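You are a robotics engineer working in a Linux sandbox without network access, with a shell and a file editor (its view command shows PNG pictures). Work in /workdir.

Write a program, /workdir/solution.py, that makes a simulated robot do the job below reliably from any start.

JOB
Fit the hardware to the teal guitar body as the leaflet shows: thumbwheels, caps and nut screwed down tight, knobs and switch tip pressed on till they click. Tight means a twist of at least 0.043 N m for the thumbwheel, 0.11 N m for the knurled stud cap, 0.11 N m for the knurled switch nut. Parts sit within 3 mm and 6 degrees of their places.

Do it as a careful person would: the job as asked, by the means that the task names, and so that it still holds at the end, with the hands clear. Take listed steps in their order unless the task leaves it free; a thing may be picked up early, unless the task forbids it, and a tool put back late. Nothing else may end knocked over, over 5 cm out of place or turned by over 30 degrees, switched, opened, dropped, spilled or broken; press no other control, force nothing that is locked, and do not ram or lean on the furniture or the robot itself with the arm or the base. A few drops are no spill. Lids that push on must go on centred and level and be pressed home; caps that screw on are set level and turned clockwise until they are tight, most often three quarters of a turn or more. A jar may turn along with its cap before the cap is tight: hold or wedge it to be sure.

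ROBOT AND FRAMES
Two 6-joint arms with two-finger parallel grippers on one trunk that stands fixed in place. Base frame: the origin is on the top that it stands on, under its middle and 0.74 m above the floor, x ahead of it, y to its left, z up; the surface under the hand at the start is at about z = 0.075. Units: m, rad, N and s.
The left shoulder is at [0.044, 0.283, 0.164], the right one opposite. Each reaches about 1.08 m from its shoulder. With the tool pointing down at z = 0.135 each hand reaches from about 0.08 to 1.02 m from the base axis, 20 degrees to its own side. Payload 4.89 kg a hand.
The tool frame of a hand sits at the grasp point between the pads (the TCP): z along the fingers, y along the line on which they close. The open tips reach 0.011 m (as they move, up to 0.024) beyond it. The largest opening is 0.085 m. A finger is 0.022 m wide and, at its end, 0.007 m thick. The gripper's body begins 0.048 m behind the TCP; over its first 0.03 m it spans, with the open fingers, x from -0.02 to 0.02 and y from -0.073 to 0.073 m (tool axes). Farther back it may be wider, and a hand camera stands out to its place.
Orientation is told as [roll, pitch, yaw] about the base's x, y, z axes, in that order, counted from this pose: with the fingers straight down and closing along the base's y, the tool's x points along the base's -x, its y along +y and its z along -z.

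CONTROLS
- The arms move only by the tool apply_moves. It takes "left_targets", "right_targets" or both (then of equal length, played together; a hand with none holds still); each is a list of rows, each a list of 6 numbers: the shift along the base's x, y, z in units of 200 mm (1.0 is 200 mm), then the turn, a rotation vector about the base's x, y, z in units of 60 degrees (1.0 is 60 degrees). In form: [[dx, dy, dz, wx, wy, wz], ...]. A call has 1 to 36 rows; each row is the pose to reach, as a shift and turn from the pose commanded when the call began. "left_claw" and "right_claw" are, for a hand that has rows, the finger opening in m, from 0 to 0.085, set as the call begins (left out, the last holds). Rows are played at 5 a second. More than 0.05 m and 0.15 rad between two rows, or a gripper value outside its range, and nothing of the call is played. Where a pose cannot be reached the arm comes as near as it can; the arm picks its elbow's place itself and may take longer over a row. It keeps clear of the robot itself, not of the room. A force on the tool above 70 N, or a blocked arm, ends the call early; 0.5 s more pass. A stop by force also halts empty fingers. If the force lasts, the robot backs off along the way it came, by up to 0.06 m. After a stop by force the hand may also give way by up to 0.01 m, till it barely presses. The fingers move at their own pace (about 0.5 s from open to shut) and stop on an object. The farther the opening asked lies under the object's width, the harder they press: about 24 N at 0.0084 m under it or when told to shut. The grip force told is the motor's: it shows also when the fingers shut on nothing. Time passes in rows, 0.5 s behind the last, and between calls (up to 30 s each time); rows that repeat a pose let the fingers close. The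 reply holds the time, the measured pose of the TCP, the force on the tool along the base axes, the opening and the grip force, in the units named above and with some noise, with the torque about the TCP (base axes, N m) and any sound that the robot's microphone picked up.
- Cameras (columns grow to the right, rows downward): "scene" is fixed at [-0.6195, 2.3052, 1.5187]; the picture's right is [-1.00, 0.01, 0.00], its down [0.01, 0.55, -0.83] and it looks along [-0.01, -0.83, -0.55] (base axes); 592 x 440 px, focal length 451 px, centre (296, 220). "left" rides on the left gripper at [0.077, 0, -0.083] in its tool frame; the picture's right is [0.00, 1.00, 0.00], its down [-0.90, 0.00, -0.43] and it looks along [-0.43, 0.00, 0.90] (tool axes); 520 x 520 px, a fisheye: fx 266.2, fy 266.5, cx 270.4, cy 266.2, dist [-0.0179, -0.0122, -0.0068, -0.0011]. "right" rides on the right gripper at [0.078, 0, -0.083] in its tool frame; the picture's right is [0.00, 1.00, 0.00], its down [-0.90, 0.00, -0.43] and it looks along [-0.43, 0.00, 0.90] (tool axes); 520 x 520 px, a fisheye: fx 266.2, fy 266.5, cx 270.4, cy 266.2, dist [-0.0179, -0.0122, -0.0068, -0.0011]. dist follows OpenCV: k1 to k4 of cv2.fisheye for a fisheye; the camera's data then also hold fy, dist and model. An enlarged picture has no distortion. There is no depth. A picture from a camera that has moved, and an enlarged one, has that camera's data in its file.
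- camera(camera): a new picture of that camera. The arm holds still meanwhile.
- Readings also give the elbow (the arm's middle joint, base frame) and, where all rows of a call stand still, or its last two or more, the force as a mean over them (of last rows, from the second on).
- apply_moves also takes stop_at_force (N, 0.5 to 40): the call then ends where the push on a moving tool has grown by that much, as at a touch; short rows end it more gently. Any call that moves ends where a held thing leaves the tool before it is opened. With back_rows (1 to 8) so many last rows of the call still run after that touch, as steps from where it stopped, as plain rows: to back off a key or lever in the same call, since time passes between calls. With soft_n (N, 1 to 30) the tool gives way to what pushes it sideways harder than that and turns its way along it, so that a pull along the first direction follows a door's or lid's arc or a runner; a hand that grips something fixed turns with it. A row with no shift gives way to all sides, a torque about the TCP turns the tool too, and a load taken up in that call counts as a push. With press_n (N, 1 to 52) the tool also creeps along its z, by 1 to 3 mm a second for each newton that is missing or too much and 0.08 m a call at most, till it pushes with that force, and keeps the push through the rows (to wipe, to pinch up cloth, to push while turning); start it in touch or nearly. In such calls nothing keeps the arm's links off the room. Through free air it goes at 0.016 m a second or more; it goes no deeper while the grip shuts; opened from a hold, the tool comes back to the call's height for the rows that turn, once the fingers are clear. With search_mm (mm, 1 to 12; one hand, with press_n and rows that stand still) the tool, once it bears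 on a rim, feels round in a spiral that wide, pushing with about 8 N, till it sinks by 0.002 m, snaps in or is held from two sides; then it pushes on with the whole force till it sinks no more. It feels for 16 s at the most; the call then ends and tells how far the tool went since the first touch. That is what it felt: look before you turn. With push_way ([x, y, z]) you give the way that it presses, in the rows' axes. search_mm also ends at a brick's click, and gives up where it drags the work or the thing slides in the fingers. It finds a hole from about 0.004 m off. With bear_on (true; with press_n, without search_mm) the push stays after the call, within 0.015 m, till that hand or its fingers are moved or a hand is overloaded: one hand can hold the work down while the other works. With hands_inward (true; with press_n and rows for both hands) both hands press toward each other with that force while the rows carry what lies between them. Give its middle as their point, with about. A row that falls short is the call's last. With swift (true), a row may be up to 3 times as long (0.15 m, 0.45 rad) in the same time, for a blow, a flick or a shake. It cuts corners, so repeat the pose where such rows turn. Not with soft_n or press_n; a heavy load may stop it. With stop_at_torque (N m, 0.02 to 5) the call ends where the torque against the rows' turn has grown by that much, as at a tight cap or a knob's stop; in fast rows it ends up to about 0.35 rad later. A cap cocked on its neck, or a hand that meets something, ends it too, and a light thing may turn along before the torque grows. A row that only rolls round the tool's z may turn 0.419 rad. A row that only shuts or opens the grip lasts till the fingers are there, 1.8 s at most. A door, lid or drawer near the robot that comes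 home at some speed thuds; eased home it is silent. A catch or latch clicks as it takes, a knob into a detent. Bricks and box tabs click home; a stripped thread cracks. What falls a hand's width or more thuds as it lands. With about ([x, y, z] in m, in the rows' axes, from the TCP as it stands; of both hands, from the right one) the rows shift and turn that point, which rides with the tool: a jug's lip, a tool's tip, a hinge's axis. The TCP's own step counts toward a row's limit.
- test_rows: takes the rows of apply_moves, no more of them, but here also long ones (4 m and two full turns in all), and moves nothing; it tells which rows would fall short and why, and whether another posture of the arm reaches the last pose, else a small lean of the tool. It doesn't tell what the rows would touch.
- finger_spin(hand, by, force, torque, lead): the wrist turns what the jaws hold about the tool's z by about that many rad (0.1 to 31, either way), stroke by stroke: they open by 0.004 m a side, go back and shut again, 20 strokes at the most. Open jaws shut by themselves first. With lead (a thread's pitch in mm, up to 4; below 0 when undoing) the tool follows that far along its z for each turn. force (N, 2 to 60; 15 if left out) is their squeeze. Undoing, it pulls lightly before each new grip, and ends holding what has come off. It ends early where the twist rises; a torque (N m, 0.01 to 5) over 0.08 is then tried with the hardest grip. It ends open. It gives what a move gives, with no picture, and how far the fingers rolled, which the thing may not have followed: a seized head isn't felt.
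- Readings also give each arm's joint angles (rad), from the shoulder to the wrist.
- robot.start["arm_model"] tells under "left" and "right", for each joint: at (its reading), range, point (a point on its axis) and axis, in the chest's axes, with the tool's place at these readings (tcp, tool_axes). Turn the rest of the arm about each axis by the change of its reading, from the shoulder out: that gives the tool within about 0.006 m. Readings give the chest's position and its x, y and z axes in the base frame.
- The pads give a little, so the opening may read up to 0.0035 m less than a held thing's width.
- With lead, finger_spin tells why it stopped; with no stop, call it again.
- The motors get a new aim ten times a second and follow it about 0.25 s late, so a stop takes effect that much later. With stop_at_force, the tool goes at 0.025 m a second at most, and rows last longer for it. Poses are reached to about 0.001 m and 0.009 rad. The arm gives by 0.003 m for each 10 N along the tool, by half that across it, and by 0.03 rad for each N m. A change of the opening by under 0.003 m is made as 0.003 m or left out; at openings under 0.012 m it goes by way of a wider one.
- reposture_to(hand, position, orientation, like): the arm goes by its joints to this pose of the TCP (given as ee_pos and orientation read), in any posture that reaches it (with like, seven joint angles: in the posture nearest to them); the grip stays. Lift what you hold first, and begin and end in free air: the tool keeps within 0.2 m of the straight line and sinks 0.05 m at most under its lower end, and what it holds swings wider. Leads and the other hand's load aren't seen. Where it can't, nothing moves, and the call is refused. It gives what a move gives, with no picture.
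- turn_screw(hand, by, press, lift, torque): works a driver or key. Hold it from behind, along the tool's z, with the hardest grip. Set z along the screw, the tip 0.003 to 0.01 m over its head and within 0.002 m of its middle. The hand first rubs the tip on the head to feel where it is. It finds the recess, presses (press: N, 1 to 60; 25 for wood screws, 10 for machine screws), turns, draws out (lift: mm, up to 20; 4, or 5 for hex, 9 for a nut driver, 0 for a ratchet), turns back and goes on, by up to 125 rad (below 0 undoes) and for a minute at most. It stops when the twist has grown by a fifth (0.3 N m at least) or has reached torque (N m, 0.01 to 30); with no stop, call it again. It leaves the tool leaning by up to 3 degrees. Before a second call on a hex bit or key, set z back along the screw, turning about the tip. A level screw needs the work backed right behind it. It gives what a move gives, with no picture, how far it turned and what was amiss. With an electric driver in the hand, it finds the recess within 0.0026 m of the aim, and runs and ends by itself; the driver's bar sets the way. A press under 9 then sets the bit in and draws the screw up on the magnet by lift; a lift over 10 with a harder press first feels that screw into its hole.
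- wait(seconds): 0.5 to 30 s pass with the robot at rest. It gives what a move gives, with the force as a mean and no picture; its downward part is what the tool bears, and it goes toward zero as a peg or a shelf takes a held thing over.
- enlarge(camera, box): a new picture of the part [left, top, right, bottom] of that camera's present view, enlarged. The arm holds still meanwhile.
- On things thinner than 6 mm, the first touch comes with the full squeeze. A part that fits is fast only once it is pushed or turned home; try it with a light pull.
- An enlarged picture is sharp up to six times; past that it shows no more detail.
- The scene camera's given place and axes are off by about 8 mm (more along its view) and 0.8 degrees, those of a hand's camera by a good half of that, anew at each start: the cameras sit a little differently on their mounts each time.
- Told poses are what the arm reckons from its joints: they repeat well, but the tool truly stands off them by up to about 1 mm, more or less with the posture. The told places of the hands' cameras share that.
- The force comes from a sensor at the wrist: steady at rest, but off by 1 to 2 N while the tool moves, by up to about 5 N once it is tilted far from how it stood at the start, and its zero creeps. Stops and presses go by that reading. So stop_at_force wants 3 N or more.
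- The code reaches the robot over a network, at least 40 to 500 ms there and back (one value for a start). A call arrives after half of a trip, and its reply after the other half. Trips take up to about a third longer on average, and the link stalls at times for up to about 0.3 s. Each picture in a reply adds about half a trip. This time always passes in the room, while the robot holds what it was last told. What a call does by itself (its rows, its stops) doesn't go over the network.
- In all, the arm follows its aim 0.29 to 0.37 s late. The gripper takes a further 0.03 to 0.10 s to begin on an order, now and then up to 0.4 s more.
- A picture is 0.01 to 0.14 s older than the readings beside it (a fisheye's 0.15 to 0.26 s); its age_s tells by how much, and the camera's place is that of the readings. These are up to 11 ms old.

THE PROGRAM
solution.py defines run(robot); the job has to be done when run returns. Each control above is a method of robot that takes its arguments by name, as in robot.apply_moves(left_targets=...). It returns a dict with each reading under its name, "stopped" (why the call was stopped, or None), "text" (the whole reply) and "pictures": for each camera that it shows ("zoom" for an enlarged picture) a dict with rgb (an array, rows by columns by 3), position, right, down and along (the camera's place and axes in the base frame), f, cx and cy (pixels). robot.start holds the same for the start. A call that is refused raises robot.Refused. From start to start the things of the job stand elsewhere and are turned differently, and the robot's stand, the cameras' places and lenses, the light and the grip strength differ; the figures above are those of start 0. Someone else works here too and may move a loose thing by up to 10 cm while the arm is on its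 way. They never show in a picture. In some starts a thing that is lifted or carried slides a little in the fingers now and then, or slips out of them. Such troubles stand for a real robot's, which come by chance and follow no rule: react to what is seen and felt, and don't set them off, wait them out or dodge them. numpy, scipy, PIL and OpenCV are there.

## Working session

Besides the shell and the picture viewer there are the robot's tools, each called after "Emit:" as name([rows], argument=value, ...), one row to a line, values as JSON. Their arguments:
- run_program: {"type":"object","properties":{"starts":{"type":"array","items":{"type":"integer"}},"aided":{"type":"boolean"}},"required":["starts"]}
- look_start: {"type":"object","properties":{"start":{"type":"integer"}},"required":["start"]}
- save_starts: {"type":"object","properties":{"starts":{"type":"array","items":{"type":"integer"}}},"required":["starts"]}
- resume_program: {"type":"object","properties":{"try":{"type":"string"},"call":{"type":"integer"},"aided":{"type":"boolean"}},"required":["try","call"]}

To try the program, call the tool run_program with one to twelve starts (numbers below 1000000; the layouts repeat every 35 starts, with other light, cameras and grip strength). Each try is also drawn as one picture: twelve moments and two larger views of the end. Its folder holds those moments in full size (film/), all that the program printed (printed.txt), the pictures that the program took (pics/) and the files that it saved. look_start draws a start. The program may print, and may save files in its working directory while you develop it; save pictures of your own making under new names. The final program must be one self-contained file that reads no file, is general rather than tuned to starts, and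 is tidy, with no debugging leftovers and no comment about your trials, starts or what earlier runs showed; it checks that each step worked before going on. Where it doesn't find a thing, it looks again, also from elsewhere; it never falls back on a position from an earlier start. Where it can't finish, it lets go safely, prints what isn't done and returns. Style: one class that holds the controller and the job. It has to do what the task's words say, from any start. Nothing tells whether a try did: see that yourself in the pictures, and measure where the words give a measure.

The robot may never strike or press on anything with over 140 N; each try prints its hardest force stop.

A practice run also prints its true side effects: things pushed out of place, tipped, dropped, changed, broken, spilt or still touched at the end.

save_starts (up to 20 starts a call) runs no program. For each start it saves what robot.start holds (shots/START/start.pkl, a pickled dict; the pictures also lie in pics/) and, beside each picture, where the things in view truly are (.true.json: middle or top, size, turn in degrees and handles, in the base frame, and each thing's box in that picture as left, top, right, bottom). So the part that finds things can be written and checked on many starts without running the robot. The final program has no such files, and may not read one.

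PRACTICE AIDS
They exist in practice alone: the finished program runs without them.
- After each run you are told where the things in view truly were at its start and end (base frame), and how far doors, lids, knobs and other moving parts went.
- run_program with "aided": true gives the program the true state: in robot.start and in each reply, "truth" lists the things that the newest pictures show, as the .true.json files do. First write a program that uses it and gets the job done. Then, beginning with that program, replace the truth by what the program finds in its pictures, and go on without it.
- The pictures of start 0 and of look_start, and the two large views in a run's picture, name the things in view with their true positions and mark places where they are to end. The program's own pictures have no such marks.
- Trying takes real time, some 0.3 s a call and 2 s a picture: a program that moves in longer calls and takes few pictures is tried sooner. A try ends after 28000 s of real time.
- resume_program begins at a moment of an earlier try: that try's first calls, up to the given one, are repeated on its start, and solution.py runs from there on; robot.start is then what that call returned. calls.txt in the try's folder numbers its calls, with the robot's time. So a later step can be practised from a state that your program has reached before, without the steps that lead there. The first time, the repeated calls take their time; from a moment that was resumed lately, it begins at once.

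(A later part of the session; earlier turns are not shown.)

Emit:
run_program(starts=[0], aided=true)

```text
start 0: the program ran to its end; ended at 144 s after 67 calls; force stops 0; side effects: none; picture: runs/013_start0/film.png
truly, at the start (base frame, m): black pickup middle [0.215, 0.44, 0.013], turned 68.0 degrees; pickup ring middle [0.477, 0.458, 0.004], turned 74.0 degrees; silver pickup middle [0.589, 0.342, 0.013], turned 129.0 degrees; pickup ring middle [0.438, 0.347, 0.004], turned -140.0 degrees; saddle bridge middle [0.235, 0.267, 0.007], turned -88.0 degrees; tailpiece middle [0.151, 0.082, 0.008], turned 93.0 degrees; round switch plate middle [0.511, -0.26, 0.018], turned -105.0 degrees; thumbwheel middle [0.569, -0.276, 0.02], turned -105.0 degrees; knurled stud cap middle [0.4, -0.269, 0.006], turned 9.0 degrees; thumbwheel middle [0.553, -0.334, 0.02], turned -105.0 degrees; knurled stud cap middle [0.237, 0.041, 0.006], turned -17.0 degrees; knurled switch nut middle [0.495, -0.318, 0.02], turned -105.0 degrees; switch tip middle [0.158, -0.152, 0.005], turned 130.0 degrees; gold control knob middle [0.38, -0.222, 0.008], turned -37.0 degrees; gold control knob middle [0.231, -0.099, 0.008], turned -31.0 degrees; black control knob middle [0.269, -0.239, 0.008], turned 102.0 degrees
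truly, at the end (base frame, m): black pickup middle [0.215, 0.44, 0.013], turned 68.0 degrees; pickup ring middle [0.477, 0.458, 0.004], turned 74.0 degrees; silver pickup middle [0.589, 0.342, 0.013], turned 129.0 degrees; pickup ring middle [0.438, 0.347, 0.004], turned -140.0 degrees; saddle bridge middle [0.235, 0.267, 0.007], turned -88.0 degrees; tailpiece middle [0.151, 0.082, 0.008], turned 93.0 degrees; round switch plate middle [0.511, -0.26, 0.018], turned -105.0 degrees; thumbwheel middle [0.569, -0.276, 0.02], turned -105.0 degrees; knurled stud cap middle [0.4, -0.269, 0.006], turned 9.0 degrees; thumbwheel middle [0.553, -0.334, 0.02], turned -105.0 degrees; knurled stud cap middle [0.237, 0.041, 0.006], turned -17.0 degrees; knurled switch nut middle [0.495, -0.318, 0.02], turned -105.0 degrees; switch tip middle [0.158, -0.152, 0.005], turned 130.0 degrees; gold control knob middle [0.38, -0.222, 0.008], turned -37.0 degrees; gold control knob middle [0.231, -0.099, 0.008], turned -31.0 degrees; black control knob middle [0.269, -0.239, 0.008], turned 102.0 degrees
```

```bash
cd /workdir; cat runs/013_start0/log.txt; ls runs/013_start0
```

```text
left 0.9825581395348837
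right 0.9883720930232558
body [450.03  66.53  41.8 ] r[  0.    0.  -89.9] 0.8726235741444867
lower t29 [ 290.1 -170.1   24.3] [0.0, 0.0, 0.0] F [0.5, 0.1, 0.5] T [0.01, 0.05, -0.01] gap 0.0 19.4 | right joints allow a turn about the tool's z of: [2.618, -3.491] stopped in row 22 (right hand): the force on the tool changed by as much as was asked; the commanded pose now lies on the row's line, as far along as the tool got
TILT 0 0 tip centre height [ 290.1 -170.1    0. ]
lower t39 [ 289.7 -170.2   23.2] [0.0, 0.0, -0.001] F [-0.4, 0.1, 0.9] T [0.0, -0.05, 0.02] gap 34.1 0.0 | right joints allow a turn about the tool's z of: [2.618, -3.491] stopped in row 20 (right hand): the force on the tool changed by as much as was asked; the commanded pose now lies on the row's line, as far along as the tool got
TILT 0 0.034 tip centre height [ 289.7 -170.2    0.2]
lower t50 [ 292.5 -177.2   26.2] [0.002, 0.3, -1.197] F [0.3, 1.7, 0.0] T [-0.23, 0.05, 0.04] gap 0.0 18.7 | right joints allow a turn about the tool's z of: [1.571, -4.363] stopped in row 17 (right hand): the force on the tool changed by as much as was asked; the commanded pose now lies on the row's line, as far along as the tool got
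TILT 0.3 0 tip centre height [ 289.92 -170.5     2.99]
lower t60 [ 295.1 -182.3   26.3] [0.0, 0.6, -1.199] F [0.5, 1.8, 0.3] T [-0.21, 0.07, 0.06] gap 0.0 19.3 | right joints allow a turn about the tool's z of: [1.92, -4.014] stopped in row 15 (right hand): the force on the tool changed by as much as was asked; the commanded pose now lies on the row's line, as far along as the tool got
TILT 0.6 0 tip centre height [ 290.12 -169.52    6.24]
lower t69 [ 297.4 -188.8   23. ] [-0.009, 0.958, -1.215] F [0.8, 3.7, 0.5] T [-0.3, 0.14, 0.23] gap 0.0 19.5 | right joints allow a turn about the tool's z of: [2.269, -3.665] stopped in row 11 (right hand): the force on the tool changed by as much as was asked; the commanded pose now lies on the row's line, as far along as the tool got
TILT 0.96 0 tip centre height [ 290.27 -170.24    9.02]
lower t77 [ 297.6 -190.1   21. ] [0.003, 1.1, -1.183] F [0.9, 4.1, 0.3] T [-0.29, 0.12, 0.25] gap 0.0 19.5 | right joints allow a turn about the tool's z of: [2.443, -3.491] stopped in row 11 (right hand): the force on the tool changed by as much as was asked; the commanded pose now lies on the row's line, as far along as the tool got
TILT 1.1 0 tip centre height [ 289.48 -170.02    9.98]
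lower t92 [ 290.5 -177.6   26.3] [0.009, -0.3, 1.566] F [-0.3, 1.3, 0.7] T [-0.16, -0.02, 0.0] gap 0.0 19.4 | right joints allow a turn about the tool's z of: [4.363, -1.571] stopped in row 19 (right hand): the force on the tool changed by as much as was asked; the commanded pose now lies on the row's line, as far along as the tool got
TILT -0.3 0 tip centre height [ 290.32 -170.42    3.09]
lower t100 [ 289.8 -183.5   57.2] [-0.005, -0.602, 1.57] F [-0.4, 1.7, 0.6] T [-0.26, -0.01, -0.03] gap 0.0 19.6 | right hand out of reach, approached as far as the arm can: row 6 (row 6: the arm would meet the robot's body; short by 0.004 m and 0.0 rad) right joints allow a turn about the tool's z of: [4.712, -1.222]
TILT -0.6 0 tip centre height [ 289.93 -169.74   37.17]
lower t110 [449.6  19.7  66.3] [0.007, 0.004, 0.002] F [-0.1, 1.0, 0.7] T [-0.14, -0.01, 0.01] gap 0.0 14.3 | right joints allow a turn about the tool's z of: [2.443, -3.665] stopped in row 7 (right hand): the force on the tool changed by as much as was asked; the commanded pose now lies on the row's line, as far along as the tool got
CAV 47 0.23999999999999844
lower t119 [450.5  66.7  54.4] [-0.002, -0.003, 0.002] F [-0.2, -0.3, 0.5] T [0.07, -0.01, 0.01] gap 0.0 19.5 | right joints allow a turn about the tool's z of: [2.269, -3.665] stopped in row 18 (right hand): the force on the tool changed by as much as was asked; the commanded pose now lies on the row's line, as far along as the tool got
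CAV 0 -11.700000000000001
lower t129 [450.3 -27.4  54.5] [0.0, 0.004, 0.002] F [0.0, 0.4, 0.0] T [-0.01, -0.01, 0.01] gap 0.0 14.0 | right joints allow a turn about the tool's z of: [2.443, -3.491] stopped in row 20 (right hand): the force on the tool changed by as much as was asked; the commanded pose now lies on the row's line, as far along as the tool got
CAV 94 -11.530000000000001
calls.txt
film
film.png
log.txt
pics
printed.txt
solution.py
tool0.pkl
tool1.pkl
v001.pkl
v002.pkl
v003.pkl
v004.pkl
v005.pkl
v006.pkl
v007.pkl
v008.pkl
v009.pkl
```

```bash
cd /workdir; cat src/10_geometry.py src/20_parts.py
```

```text
"""Fits the hardware to the teal guitar body, in the order of the leaflet.

Everything is located by matching edge models to enlarged pictures of the hand cameras, whose
mounts are first calibrated on the finger pads. Each part is fetched, measured in the hand, set on
its place, made fast and checked before the next one is begun.
"""
from types import SimpleNamespace as Record

import cv2
import numpy as np
from scipy import fft
from scipy.spatial.transform import Rotation

MM = 0.001
HANDS = ("left", "right")
OTHER = {"left": "right", "right": "left"}
SIDE = {"left": 1.0, "right": -1.0}
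DOWN = np.diag([-1.0, 1.0, -1.0])
UP = np.array([0.0, 0.0, 1.0])
FULL_OPEN = 0.085


# ---------------------------------------------------------------------------------- geometry

def frame(position=(0, 0, 0), axes=np.eye(3)):
    pose = np.eye(4)
    pose[:3, :3], pose[:3, 3] = axes, position
    return pose


def turn(x=0.0, y=0.0, z=0.0):
    return Rotation.from_rotvec([x, y, z]).as_matrix()


def flat(x, y, z, yaw=0.0):
    return frame((x, y, z), turn(z=yaw))


def tool_axes(yaw, tilt=0.0):
    """The tool pointing down, leant about its closing line by tilt, then turned by yaw."""
    return turn(z=yaw) @ turn(y=tilt) @ DOWN


def inverse(pose):
    return frame(-pose[:3, :3].T @ pose[:3, 3], pose[:3, :3].T)


def carry(pose, points):
    return np.asarray(points, float) @ pose[:3, :3].T + pose[:3, 3]


def heading(pose):
    return np.arctan2(pose[1, 0], pose[0, 0])


def wrap(angle, period=2 * np.pi):
    return (angle + period / 2) % period - period / 2


def apart(a, b):
    return float(np.hypot(a[0] - b[0], a[1] - b[1]))


def tip_reach(gap):
    """How far the finger tips stand beyond the TCP at this opening."""
    return float(np.interp(gap, [0, 0.018, 0.03, 0.04, 0.05, 0.06, 0.072, 0.0852],
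                           [0.0243, 0.0242, 0.0234, 0.0224, 0.0209, 0.0188, 0.0155, 0.0108]))


def gripper_blocks(gap):
    """Blocks that enclose the pads, fingers, knuckles, links and palm: their corners in the tool frame."""
    half, tip = gap / 2 / MM, tip_reach(gap) / MM
    spans = [(11, half, half + 7, tip - 38, tip), (8, half + 6, half + 13, tip - 30, tip - 16),
             (10, half, half + 20, tip - 44, tip - 30), (15, half, half + 31, tip - 58, tip - 43),
             (20, 10, half / 2 + 46, tip - 78, tip - 58), (20, 0, 70, -95, tip - 78), (38, 0, 40, -95, -60)]
    return np.array([[(x, side * y, z) for x in (-wide, wide) for y in (inner, outer) for z in (root, end)]
                     for wide, inner, outer, root, end in spans for side in (-1, 1)]) * MM


# ------------------------------------------------------------------------------- edge models
# An edge model is an array with one row for each sample: its place (given in mm) and direction.

def line(start, end, count):
    start, end = np.array(start, float) * MM, np.array(end, float) * MM
    share = (np.arange(count)[:, None] + 0.5) / count
    along = (end - start) / np.linalg.norm(end - start)
    return np.hstack([start + share * (end - start), np.tile(along, (count, 1))])


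def arc(x, y, z, radius, count, first=0.0, last=2 * np.pi):
    angle = first + (np.arange(count) + 0.5) / count * (last - first)
    c, s, zero = np.cos(angle), np.sin(angle), np.zeros(count)
    places = np.column_stack([x + radius * c, y + radius * s, z + zero]) * MM
    return np.column_stack([places, -s, c, zero])


def polygon(corners, z, spacing, trim=0.0):
    edges = []
    for a, b in zip(np.array(corners, float), np.roll(corners, -1, axis=0)):
        length = np.linalg.norm(b - a)
        cut = (b - a) * trim / length
        edges.append(line((*(a + cut), z), (*(b - cut), z), max(2, round(length / spacing))))
    return np.vstack(edges)


def rectangle(x, y, z, width, length, spacing, trim=1.5):
    corners = [(x + a * width / 2, y + b * length / 2) for a, b in ((-1, -1), (1, -1), (1, 1), (-1, 1))]
    return polygon(corners, z, spacing, trim)


def bearing(x, y, eye):
    return np.arctan2(eye[1] - y * MM, eye[0] - x * MM)


def flanks(x, y, radius, low, high, eye, count):
    """The two outlines of an upright cylinder as seen from eye."""
    sides = bearing(x, y, eye) + np.array([-0.5, 0.5]) * np.pi
    feet = [(x + radius * np.cos(a), y + radius * np.sin(a)) for a in sides]
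    return np.vstack([line((*foot, low), (*foot, high), count) for foot in feet])


def near_rim(x, y, z, radius, eye, count):
    middle = bearing(x, y, eye)
    return arc(x, y, z, radius, count, middle - 1.4, middle + 1.4)


def finger_edges(side):
    """Edges of one fully opened finger's pad, in the tool frame."""
    face, rubber, back = (side * (42.7 + depth) for depth in (0.0, 1.59, 6.63))
    root, tip = -26.8, 10.76
    return np.vstack([
        line((11, rubber, root + 2), (11, rubber, tip - 8), 16),
        line((11, back, root + 2), (11, back, tip - 8), 16),
        line((-11, face, root + 2), (-11, face, tip - 8), 16),
        line((-9, face, root), (9, face, root), 10),
        line((-4, face, tip), (4, face, tip), 10),
        line((-9.95, face, 8.89), (-9.13, face, 9.71), 4),
        line((11, rubber + side / 2, root), (11, back - side / 2, root), 6),
        line((10.09, face + side / 2, 8.71), (10.09, back - side / 2, 8.71), 8)])


# ------------------------------------------------------------------------------------- parts
# A part's frame has its origin under its middle, y along its length and z up; lengths are in mm.

def pickup_edges(eye):
    return np.vstack([arc(x, y, 25.3, 2.5, 10) for x in (-9, 9) for y in range(-25, 26, 10)])


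def ring_edges(eye):
    return np.vstack([rectangle(0, 0, 8, 46, 90, 3.5, 4), rectangle(0, 0, 8, 37.6, 69.6, 3.5)]
                     + [arc(x, y, 8, 1.3, 6) for x in (-18, 18) for y in (-40, 40)])


def bridge_edges(eye):
    return np.vstack([rectangle(0, 0, 8.3, 12.5, 88, 2, 1)] + [arc(0, y, 8.3, 2.7, 18) for y in (-37, 37)])


def tailpiece_edges(eye):
    return np.vstack([line((x, y * 34, 10.2), (x, y * 50, 10.2), 10) for x in (-8.8, 8.8) for y in (-1, 1)]
                     + [line((-8, y, 10.2), (8, y, 10.2), 10) for y in (-51, 51)]
                     + [arc(0, y, 10.2, 3.8, 20) for y in (-41, 41)])


def circles(z, *radii):
    edges = np.vstack([arc(0, 0, z, radius, int(12 + 3 * radius)) for radius in radii])
    return lambda eye: edges


def part(edges, width, length, height, grip):
    """grip: how high above the part's foot the finger tips end."""
    return Record(edges=edges, width=width * MM, length=length * MM, height=height * MM, grip=grip * MM,
                  round=width == length)


PARTS = {
    "thumbwheel": part(circles(5.2, 8.7, 2.6), 18, 18, 5, -1),
    "tailpiece": part(tailpiece_edges, 17.6, 102, 15, 3),
    "saddle bridge": part(bridge_edges, 12.5, 88, 13, 1.5),
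    "stud cap": part(circles(12, 7), 16, 16, 12, 3),
    "silver pickup": part(pickup_edges, 36, 68, 25, 16),
    "black pickup": part(pickup_edges, 36, 68, 25, 16),
    "pickup ring": part(ring_edges, 46, 90, 8, 2),
    "switch plate": part(circles(2, 17, 6.6), 34, 34, 2, 0),
    "switch nut": part(circles(6, 9.2, 6.3), 19, 19, 6, 1),
    "gold knob": part(circles(16.2, 11.5, 7), 25, 25, 16, 4),
    "black knob": part(circles(16.2, 11.5, 7), 25, 25, 16, 4),
}

# The body's frame lies on its top face, in the middle of the bridge cavity, x toward the neck.
BODY_TOP = 0.042
POSTS = [(-50, -37), (-50, 37)]
STUDS = [(-100, -41), (-100, 41)]
CAVITIES = [(0, 0), (94, 0)]
SHAFTS = [(-14, -90), (-62, -118), (-110, -96), (-156, -68)]
SWITCH = (156.2, 82.1)


def post_edges(x, y, eye):
    return np.vstack([arc(x, y, 4.2, 5.5, 24), flanks(x, y, 1.9, 8, 18, eye, 8), arc(x, y, 20.2, 1.15, 8)])


def stud_edges(x, y, eye):
    return np.vstack([arc(x, y, 2.3, 7.5, 28), flanks(x, y, 3, 8, 18, eye, 6), arc(x, y, 20.4, 2, 12)])


def shaft_edges(x, y, eye):
    corners = [(x + 6.05 * np.cos(a), y + 6.05 * np.sin(a)) for a in np.arange(6) * np.pi / 3]
    return np.vstack([polygon(corners, 3.1, 1.5, 0.5), flanks(x, y, 3, 7, 13, eye, 4), arc(x, y, 14.2, 2.3, 14)])


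def switch_edges(x, y, eye):
    return np.vstack([arc(x, y, 9, 5.4, 24), flanks(x, y, 5.8, 1, 8, eye, 6), flanks(x, y, 1.8, 14, 21, eye, 6)])


def cavity_edges(x, y, eye):
    return rectangle(x, y, 0, 37.3, 69.3, 3)


def body_edges(eye):
    return np.vstack([post_edges(*at, eye) for at in POSTS] + [stud_edges(*at, eye) for at in STUDS]
                     + [shaft_edges(*at, eye) for at in SHAFTS] + [cavity_edges(*at, eye) for at in CAVITIES]
                     + [switch_edges(*SWITCH, eye)])
```

```bash
cd /workdir; cat src/30_vision.py src/50_control.py; cat dev/build.sh dev/devbase.py
```

```text
# ------------------------------------------------------------------------------------ vision
# A view is an enlarged picture with its pinhole data and its camera's pose in the base frame.

def project(view, points):
    local = carry(inverse(view.pose), points)
    return local[..., :2] / np.maximum(local[..., 2:], 1e-4) * view.f + view.centre


def sample(image, pixels):
    pixels = pixels.astype(np.float32)
    return cv2.remap(image, pixels[..., 0], pixels[..., 1], cv2.INTER_LINEAR, borderMode=cv2.BORDER_REPLICATE)


def in_picture(view, pixels):
    """Which pixels lie in the picture and are not covered by the gripper."""
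    inside = ((pixels > 3) & (pixels < np.array(view.clear.shape[::-1]) - 4)).all(axis=-1)
    spots = np.where(inside[..., None], pixels, 0).astype(int)
    return inside & view.clear[spots[..., 1], spots[..., 0]]


def trace(view, pose, edges):
    """Pixels and picture normals of a model's samples."""
    pixels = project(view, carry(pose, edges[:, :3]))
    along = project(view, carry(pose, edges[:, :3] + 1e-4 * edges[:, 3:])) - pixels
    along /= np.linalg.norm(along, axis=1, keepdims=True) + 1e-12
    return pixels, along[:, ::-1] * [-1, 1]


def nearest_edges(view, pixels, normals, reach):
    """For each sample, the offset along its normal of the likeliest edge, and its contrast."""
    steps = np.arange(-reach - 1.5, reach + 1.6, 0.5)
    probes = pixels[:, None] + steps[:, None] * normals[:, None]
    along = (normals[:, ::-1] * [-1, 1])[:, None]
    profile = sum(sample(view.image, probes + k * along) for k in (-1.5, 0, 1.5)) / 3
    slope = np.linalg.norm(profile[:, 2:] - profile[:, :-2], axis=2)
    before, here, after = slope[:, :-2], slope[:, 1:-1], slope[:, 2:]
    peaks = np.where((here >= before) & (here >= after), here, 0)
    steps = steps[2:-2]
    best = (peaks / (peaks + 8) * np.exp(-(steps / reach) ** 2)).argmax(axis=1)
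    at = np.arange(len(best)), best
    bend = np.minimum(before[at] - 2 * here[at] + after[at], -1e-6)
    return steps[best] + 0.25 * np.clip((before[at] - after[at]) / bend, -2, 2), peaks[at]


def refine(views, model, pose, slack, reaches):
    """Moves a model onto the pictures' edges.

    slack: how far the pose may be off along and about its own axes (m, rad); reaches: the search
    width of each round, in pixels. Returns the pose and the share of samples that lie on an edge.
    """
    slack, change = np.array(slack, float), np.zeros(6)

    def moved(amount):
        return pose @ frame(amount[:3] * slack[:3], turn(*amount[3:] * slack[3:]))

    for reach in reaches:
        now, rows, offsets, contrast, hits = moved(change), [], [], [], []
        for view in views:
            edges = model(carry(inverse(now), view.pose[:3, 3]))
            pixels, normals = trace(view, now, edges)
            seen = in_picture(view, pixels)
            if seen.sum() < 4:
                continue
            edges, pixels, normals = edges[seen], pixels[seen], normals[seen]
            offset, strength = nearest_edges(view, pixels, normals, reach)
            shifts = [project(view, carry(moved(change + 1e-3 * axis), edges[:, :3])) - pixels
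                      for axis in np.eye(6)]
            rows.append(np.einsum("kni,ni->nk", shifts, normals) * 1e3)
            offsets.append(offset)
            contrast.append(strength)
        if not rows:
            return pose, 0.0
        rows, offsets, contrast = np.vstack(rows), np.concatenate(offsets), np.concatenate(contrast)
        trust = np.where(contrast > 3, contrast / (contrast + 8), 0)
        step, scale = np.zeros(6), max(0.8, reach / 3)
        for power in (1, 1, 1, 2, 2, 2):
            weight = trust / (1 + ((offsets - rows @ step) / scale) ** 2) ** power / scale ** 2
            step = np.linalg.solve(rows.T @ (rows * weight[:, None]) + np.eye(6),
                                   rows.T @ (weight * offsets) - change)
        change += step
        hits = (np.abs(offsets - rows @ step) < max(1.0, reach / 2.5)) & (contrast > 3)
    return moved(change), float(hits.mean())


def best_fit(views, model, poses, slack, reaches):
    """Refines each of the poses and returns the one that fits best, with its share."""
    return max((refine(views, model, pose, slack, reaches) for pose in poses), key=lambda fit: fit[1])


def edge_field(image, softness):
    """Edge directions as complex numbers of doubled angle, of length near 1 on clear edges."""
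    gx, gy = (cv2.Sobel(image, cv2.CV_32F, dx, 1 - dx) / 8 for dx in (1, 0))
    xx, yy, xy = (gx * gx).sum(axis=2), (gy * gy).sum(axis=2), (gx * gy).sum(axis=2)
    return ((xx - yy + 2j * xy) / (xx + yy + softness ** 2)).astype(np.complex64)


def shifted_onto_edges(view, pose, edges, reach):
    """The pose, shifted across the picture by reach pixels at most, that lays a model best on edges."""
    pixels, normals = trace(view, pose, edges)
    field = np.pad(edge_field(view.image, 6), 2 * reach + 1)
    height, width = view.clear.shape
    score = np.zeros((2 * reach + 1, 2 * reach + 1))
    for (u, v), (nx, ny) in zip(np.round(pixels).astype(int), normals):
        if -reach <= u < width + reach and -reach <= v < height + reach:
            patch = field[v + reach + 1:v + 3 * reach + 2, u + reach + 1:u + 3 * reach + 2]
            score += (patch * (nx - 1j * ny) ** 2).real
    row, column = np.unravel_index(cv2.GaussianBlur(score, (0, 0), 1.0).argmax(), score.shape)
    depth = carry(inverse(view.pose) @ pose, edges[:, :3])[:, 2].mean()
    return frame(view.pose[:3, :2] @ (np.array([column, row]) - reach) * depth / view.f) @ pose


def top_view(view, level, low, high, cell):
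    """The picture as a map of a level plane, rows along y, with where it shows the plane."""
    x, y = np.meshgrid(np.arange(low[0], high[0], cell), np.arange(low[1], high[1], cell))
    points = np.dstack([x, y, np.full_like(x, level)])
    pixels = project(view, points)
    shrink = cell * view.f / np.linalg.norm(points.mean(axis=(0, 1)) - view.pose[:3, 3])
    image = cv2.GaussianBlur(view.image, (0, 0), shrink / 2.5) if shrink > 2 else view.image
    return sample(image, pixels), in_picture(view, pixels)


def footprint(view, level):
    """The corners, low and high, of the part of a level plane that a view shows."""
    corners = np.array([(u, v) for u in (0, view.clear.shape[1]) for v in (0, view.clear.shape[0])])
    rays = np.column_stack([(corners - view.centre) / view.f, np.ones(4)]) @ view.pose[:3, :3].T
    spots = view.pose[:2, 3] + rays[:, :2] * (view.pose[2, 3] - level) / np.maximum(-rays[:, 2:], 0.7)
    return spots.min(axis=0), spots.max(axis=0)


def matches(view, edges, ground, yaws, cell, count, area=None):
    """The best places for a flat model that stands on the ground level, as (score, pose)."""
    level = ground + edges[:, 2].mean()
    low, high = area or footprint(view, level)
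    image, shown = top_view(view, level, low, high, cell)
    field = edge_field(image, 5) * (cv2.erode(shown.astype(np.uint8), np.ones((3, 3))) > 0)
    field = cv2.GaussianBlur(field.view(np.float32).reshape(*shown.shape, 2), (0, 0), 0.7).view(np.complex64)[..., 0]
    radius = int(np.abs(edges[:, :2]).max() / cell) + 2
    size = [fft.next_fast_len(length + radius) for length in shown.shape]
    spectrum = fft.fft2(field, size)
    best, best_yaw = np.full(shown.shape, -1.0), np.zeros(shown.shape)
    for yaw in yaws:
        spots = (edges[:, 0] + 1j * edges[:, 1]) * np.exp(1j * yaw) / cell
        stencil = np.zeros(size, np.complex64)
        np.add.at(stencil, (np.round(spots.imag).astype(int), np.round(spots.real).astype(int)),
                  -((edges[:, 3] + 1j * edges[:, 4]) * np.exp(1j * yaw)) ** 2 / len(edges))
        score = fft.ifft2(spectrum * fft.fft2(stencil).conj()).real[:shown.shape[0], :shown.shape[1]]
        best_yaw[score > best] = yaw
        best = np.maximum(best, score)
    found = []
    for _ in range(count):
        row, column = np.unravel_index(best.argmax(), best.shape)
        found.append((best[row, column], flat(low[0] + column * cell, low[1] + row * cell, ground,
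                                              best_yaw[row, column])))
        cv2.circle(best, (int(column), int(row)), int(12 * MM / cell), -1, -1)
    return found


def colour(view, pose, points):
    """The median colour at these points (mm) of a thing."""
    pixels = project(view, carry(pose, np.array(points, float) * MM))
    return np.median(sample(view.image, pixels[None])[0], axis=0)


class Trouble(Exception):
    """A step did not go as it should."""


class GuitarFitter:
    """The robot's controller and the job."""

    def __init__(self, robot):
        self.robot = robot
        self.state = robot.start
        self.lens = {hand: robot.camera(camera=hand)["pictures"][hand] for hand in HANDS}
        self.mount, self.aim = {}, {}
        for hand, lens in self.lens.items():
            axes = Rotation.from_matrix(np.column_stack([lens["right"], lens["down"], lens["along"]]))
            self.mount[hand] = inverse(self.tool(hand)) @ frame(lens["position"], axes.as_matrix())
            self.aim[hand] = self.tool(hand)
        self.told_mount = dict(self.mount)

    # ------------------------------------------------------------------------------ readings

    def tool(self, hand):
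        axes = Rotation.from_euler("xyz", self.state[hand + "_orientation"]).as_matrix() @ DOWN
        return frame(self.state[hand + "_ee_pos"], axes)

    def place(self, hand):
        return np.array(self.state[hand + "_ee_pos"])

    def angles(self, hand):
        """The tool's yaw, counted on through half turns as the wrist does, and its tilt."""
        joints = self.state[hand + "_joint angles"]
        _, tilt, yaw = self.state[hand + "_orientation"]
        rough = SIDE[hand] * (joints[6] - joints[0])
        return rough + wrap(yaw - rough), tilt

    def gap(self, hand):
        return self.state[hand + "_finger_gap"]

    # -------------------------------------------------------------------------------- motion

    def rows(self, hand, waypoints, step=0.04):
        """Rows that lead through waypoints (position, yaw, tilt), and the pose of each."""
        origin, poses = self.aim[hand], []
        last = np.r_[origin[:3, 3], self.angles(hand)]
        for position, yaw, tilt in waypoints:
            goal = np.r_[position, yaw, tilt]
            way = goal - last
            count = max(1, int(np.ceil(max(np.linalg.norm(way[:3]) / step, np.hypot(*way[3:]) / 0.13))))
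            for at in last + way * np.arange(1, count + 1)[:, None] / count:
                poses.append(frame(at[:3], tool_axes(*at[3:])))
            last = goal
        return poses

    def as_rows(self, hand, poses):
        origin = self.aim[hand]
        return [[*((pose[:3, 3] - origin[:3, 3]) / 0.2).tolist(),
                 *(Rotation.from_matrix(pose[:3, :3] @ origin[:3, :3].T).as_rotvec() / (np.pi / 3)).tolist()]
                for pose in poses]

    def play(self, hand, poses, claw=None, **options):
        if claw is not None:
            options[hand + "_claw"] = float(np.clip(claw, 0, FULL_OPEN))
        self.state = self.robot.apply_moves(**{hand + "_targets": self.as_rows(hand, poses)}, **options)
        exact = not self.state["stopped"] and "press_n" not in options and "soft_n" not in options
        arrived = np.linalg.norm(self.place(hand) - poses[-1][:3, 3]) < 3 * MM
        self.aim[hand] = poses[-1] if exact and arrived else self.tool(hand)

    def move(self, hand, position=None, yaw=None, tilt=0.0, claw=None, step=0.04, **options):
        position = self.aim[hand][:3, 3] if position is None else position
        yaw = self.angles(hand)[0] if yaw is None else yaw
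        poses = self.rows(hand, [(position, yaw, tilt)], step)
        poses += poses[-1:] * 2
        for first in range(0, len(poses), 22):
            self.play(hand, poses[first:first + 22], claw if first == 0 else None, **options)

    # ------------------------------------------------------------------------------ pictures

    def enlarge(self, hand, box):
        picture = self.robot.enlarge(camera=hand, box=[int(round(edge)) for edge in box])["pictures"]["zoom"]
        image = cv2.GaussianBlur(picture["rgb"].astype(np.float32), (0, 0), 0.8)
        tool, covered = self.tool(hand), np.zeros(image.shape[:2], np.uint8)
        view = Record(image=image, f=picture["f"], centre=np.array([picture["cx"], picture["cy"]]),
                      pose=tool @ self.mount[hand], tool=tool)
        for block in gripper_blocks(self.gap(hand)):
            cv2.fillConvexPoly(covered, cv2.convexHull(project(view, carry(tool, block)).astype(np.int32)), 1)
        view.clear = covered == 0
        return view

    def look(self, hand, points, margin):
        """An enlarged picture that shows these points and margin metres around them."""
        lens = self.lens[hand]
        local = carry(inverse(self.tool(hand) @ self.mount[hand]), np.atleast_2d(points))
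        off_axis = np.linalg.norm(local[:, :2], axis=1, keepdims=True) + 1e-9
        angle = np.arctan2(off_axis, local[:, 2:])
        angle = angle * np.polyval([*lens["dist"][::-1], 1], angle ** 2)
        pixels = local[:, :2] / off_axis * angle * lens["f"] + [lens["cx"], lens["cy"]]
        border = margin * lens["f"] / np.linalg.norm(local, axis=1, keepdims=True)
        low, high = (pixels - border).min(axis=0), (pixels + border).max(axis=0)
        half = np.clip((high - low).max() / 2, 42, 170)
        middle = np.clip((low + high) / 2, half + 30, 490 - half)
        return self.enlarge(hand, [*(middle - half), *(middle + half)])

    def calibrate(self, hand):
        """Finds the camera's true mount from the edges of the open fingers."""
        fingers = [finger_edges(side) for side in (-1, 1)]
        both = np.vstack(fingers)
        wide = self.enlarge(hand, (130, 270, 410, 430))
        wide.clear[:] = True
        poses = [shifted_onto_edges(wide, frame(wide.pose[:3, 2] * depth * MM) @ wide.tool, both, 45)
                 for depth in range(-18, 19, 2)]
        pose, _ = best_fit([wide], lambda eye: both, poses, [3 * MM] * 3 + [0.015] * 3, (8, 6, 4, 3, 2))
        self.mount[hand] = inverse(pose) @ wide.pose
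        close = [self.look(hand, carry(wide.tool, edges[:, :3]), 4 * MM) for edges in fingers]
        for view in close:
            view.clear[:] = True
        pose, quality = refine(close, lambda eye: both, wide.tool, [2 * MM] * 3 + [0.015] * 3, (6, 4, 3, 2.5, 2.5))
        self.mount[hand] = inverse(pose) @ close[0].pose
        return quality
#!/bin/bash
# build.sh [experiment] : joins src/*.py (and the dev wrapper + experiment) into solution.py
cd /workdir
cat src/*.py > dev/sol.py
if [ -n "$1" ]; then cat dev/sol.py dev/devbase.py "$1" > solution.py; else cp dev/sol.py solution.py; fi
python3 -m py_compile solution.py


import pickle, time
np.set_printoptions(precision=2,suppress=True,linewidth=200)
_log=open('log.txt','w')
def log(*a): print(*a,file=_log,flush=True)
def mm(p): return np.round(np.array(p)*1000,2)
def ps(P): return '%s r%s'%(mm(P[:3,3]),np.round(np.degrees(Rotation.from_matrix(P[:3,:3]).as_euler('xyz')),1))
class Spy:
    def __init__(s,r): s.r=r; s.last=None
    def __getattr__(s,k): return getattr(s.r,k)
    def enlarge(s,**k): s.last=s.r.enlarge(**k); return s.last
class Dev(GuitarFitter):
    tag=''; count=0
    def __init__(self,robot): super().__init__(Spy(robot))
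    def enlarge(self,hand,box):
        v=super().enlarge(hand,box); Dev.count+=1; v.n=Dev.count
        d=dict(v.__dict__); d['image']=np.round(v.image).astype(np.uint8); d['hand']=hand; d['gap']=self.gap(hand); d['tag']=self.tag; d['truth']=self.robot.last.get('truth'); d['clear']=np.packbits(v.clear)
        pickle.dump(d,open('v%03d.pkl'%Dev.count,'wb')); return v
    def truth(self,rep=None):
        return (rep or self.state).get('truth',[])
    def say(self,hand,what=''):
        s=self.state
        extra=[l for l in s['text'].split('\n') if l and not l.startswith(('left_','right_','time','chest'))]
        log(what,'t%.0f'%s['time'],mm(self.place(hand)),np.array(s[hand+'_orientation']).round(3).tolist(),'F',s[hand+'_wrist_force'],'T',s[hand+'_ft_torque'],'gap %.1f'%(self.gap(hand)*1000),s[hand+'_grasp_force'],'|',' '.join(extra)[:500])
```

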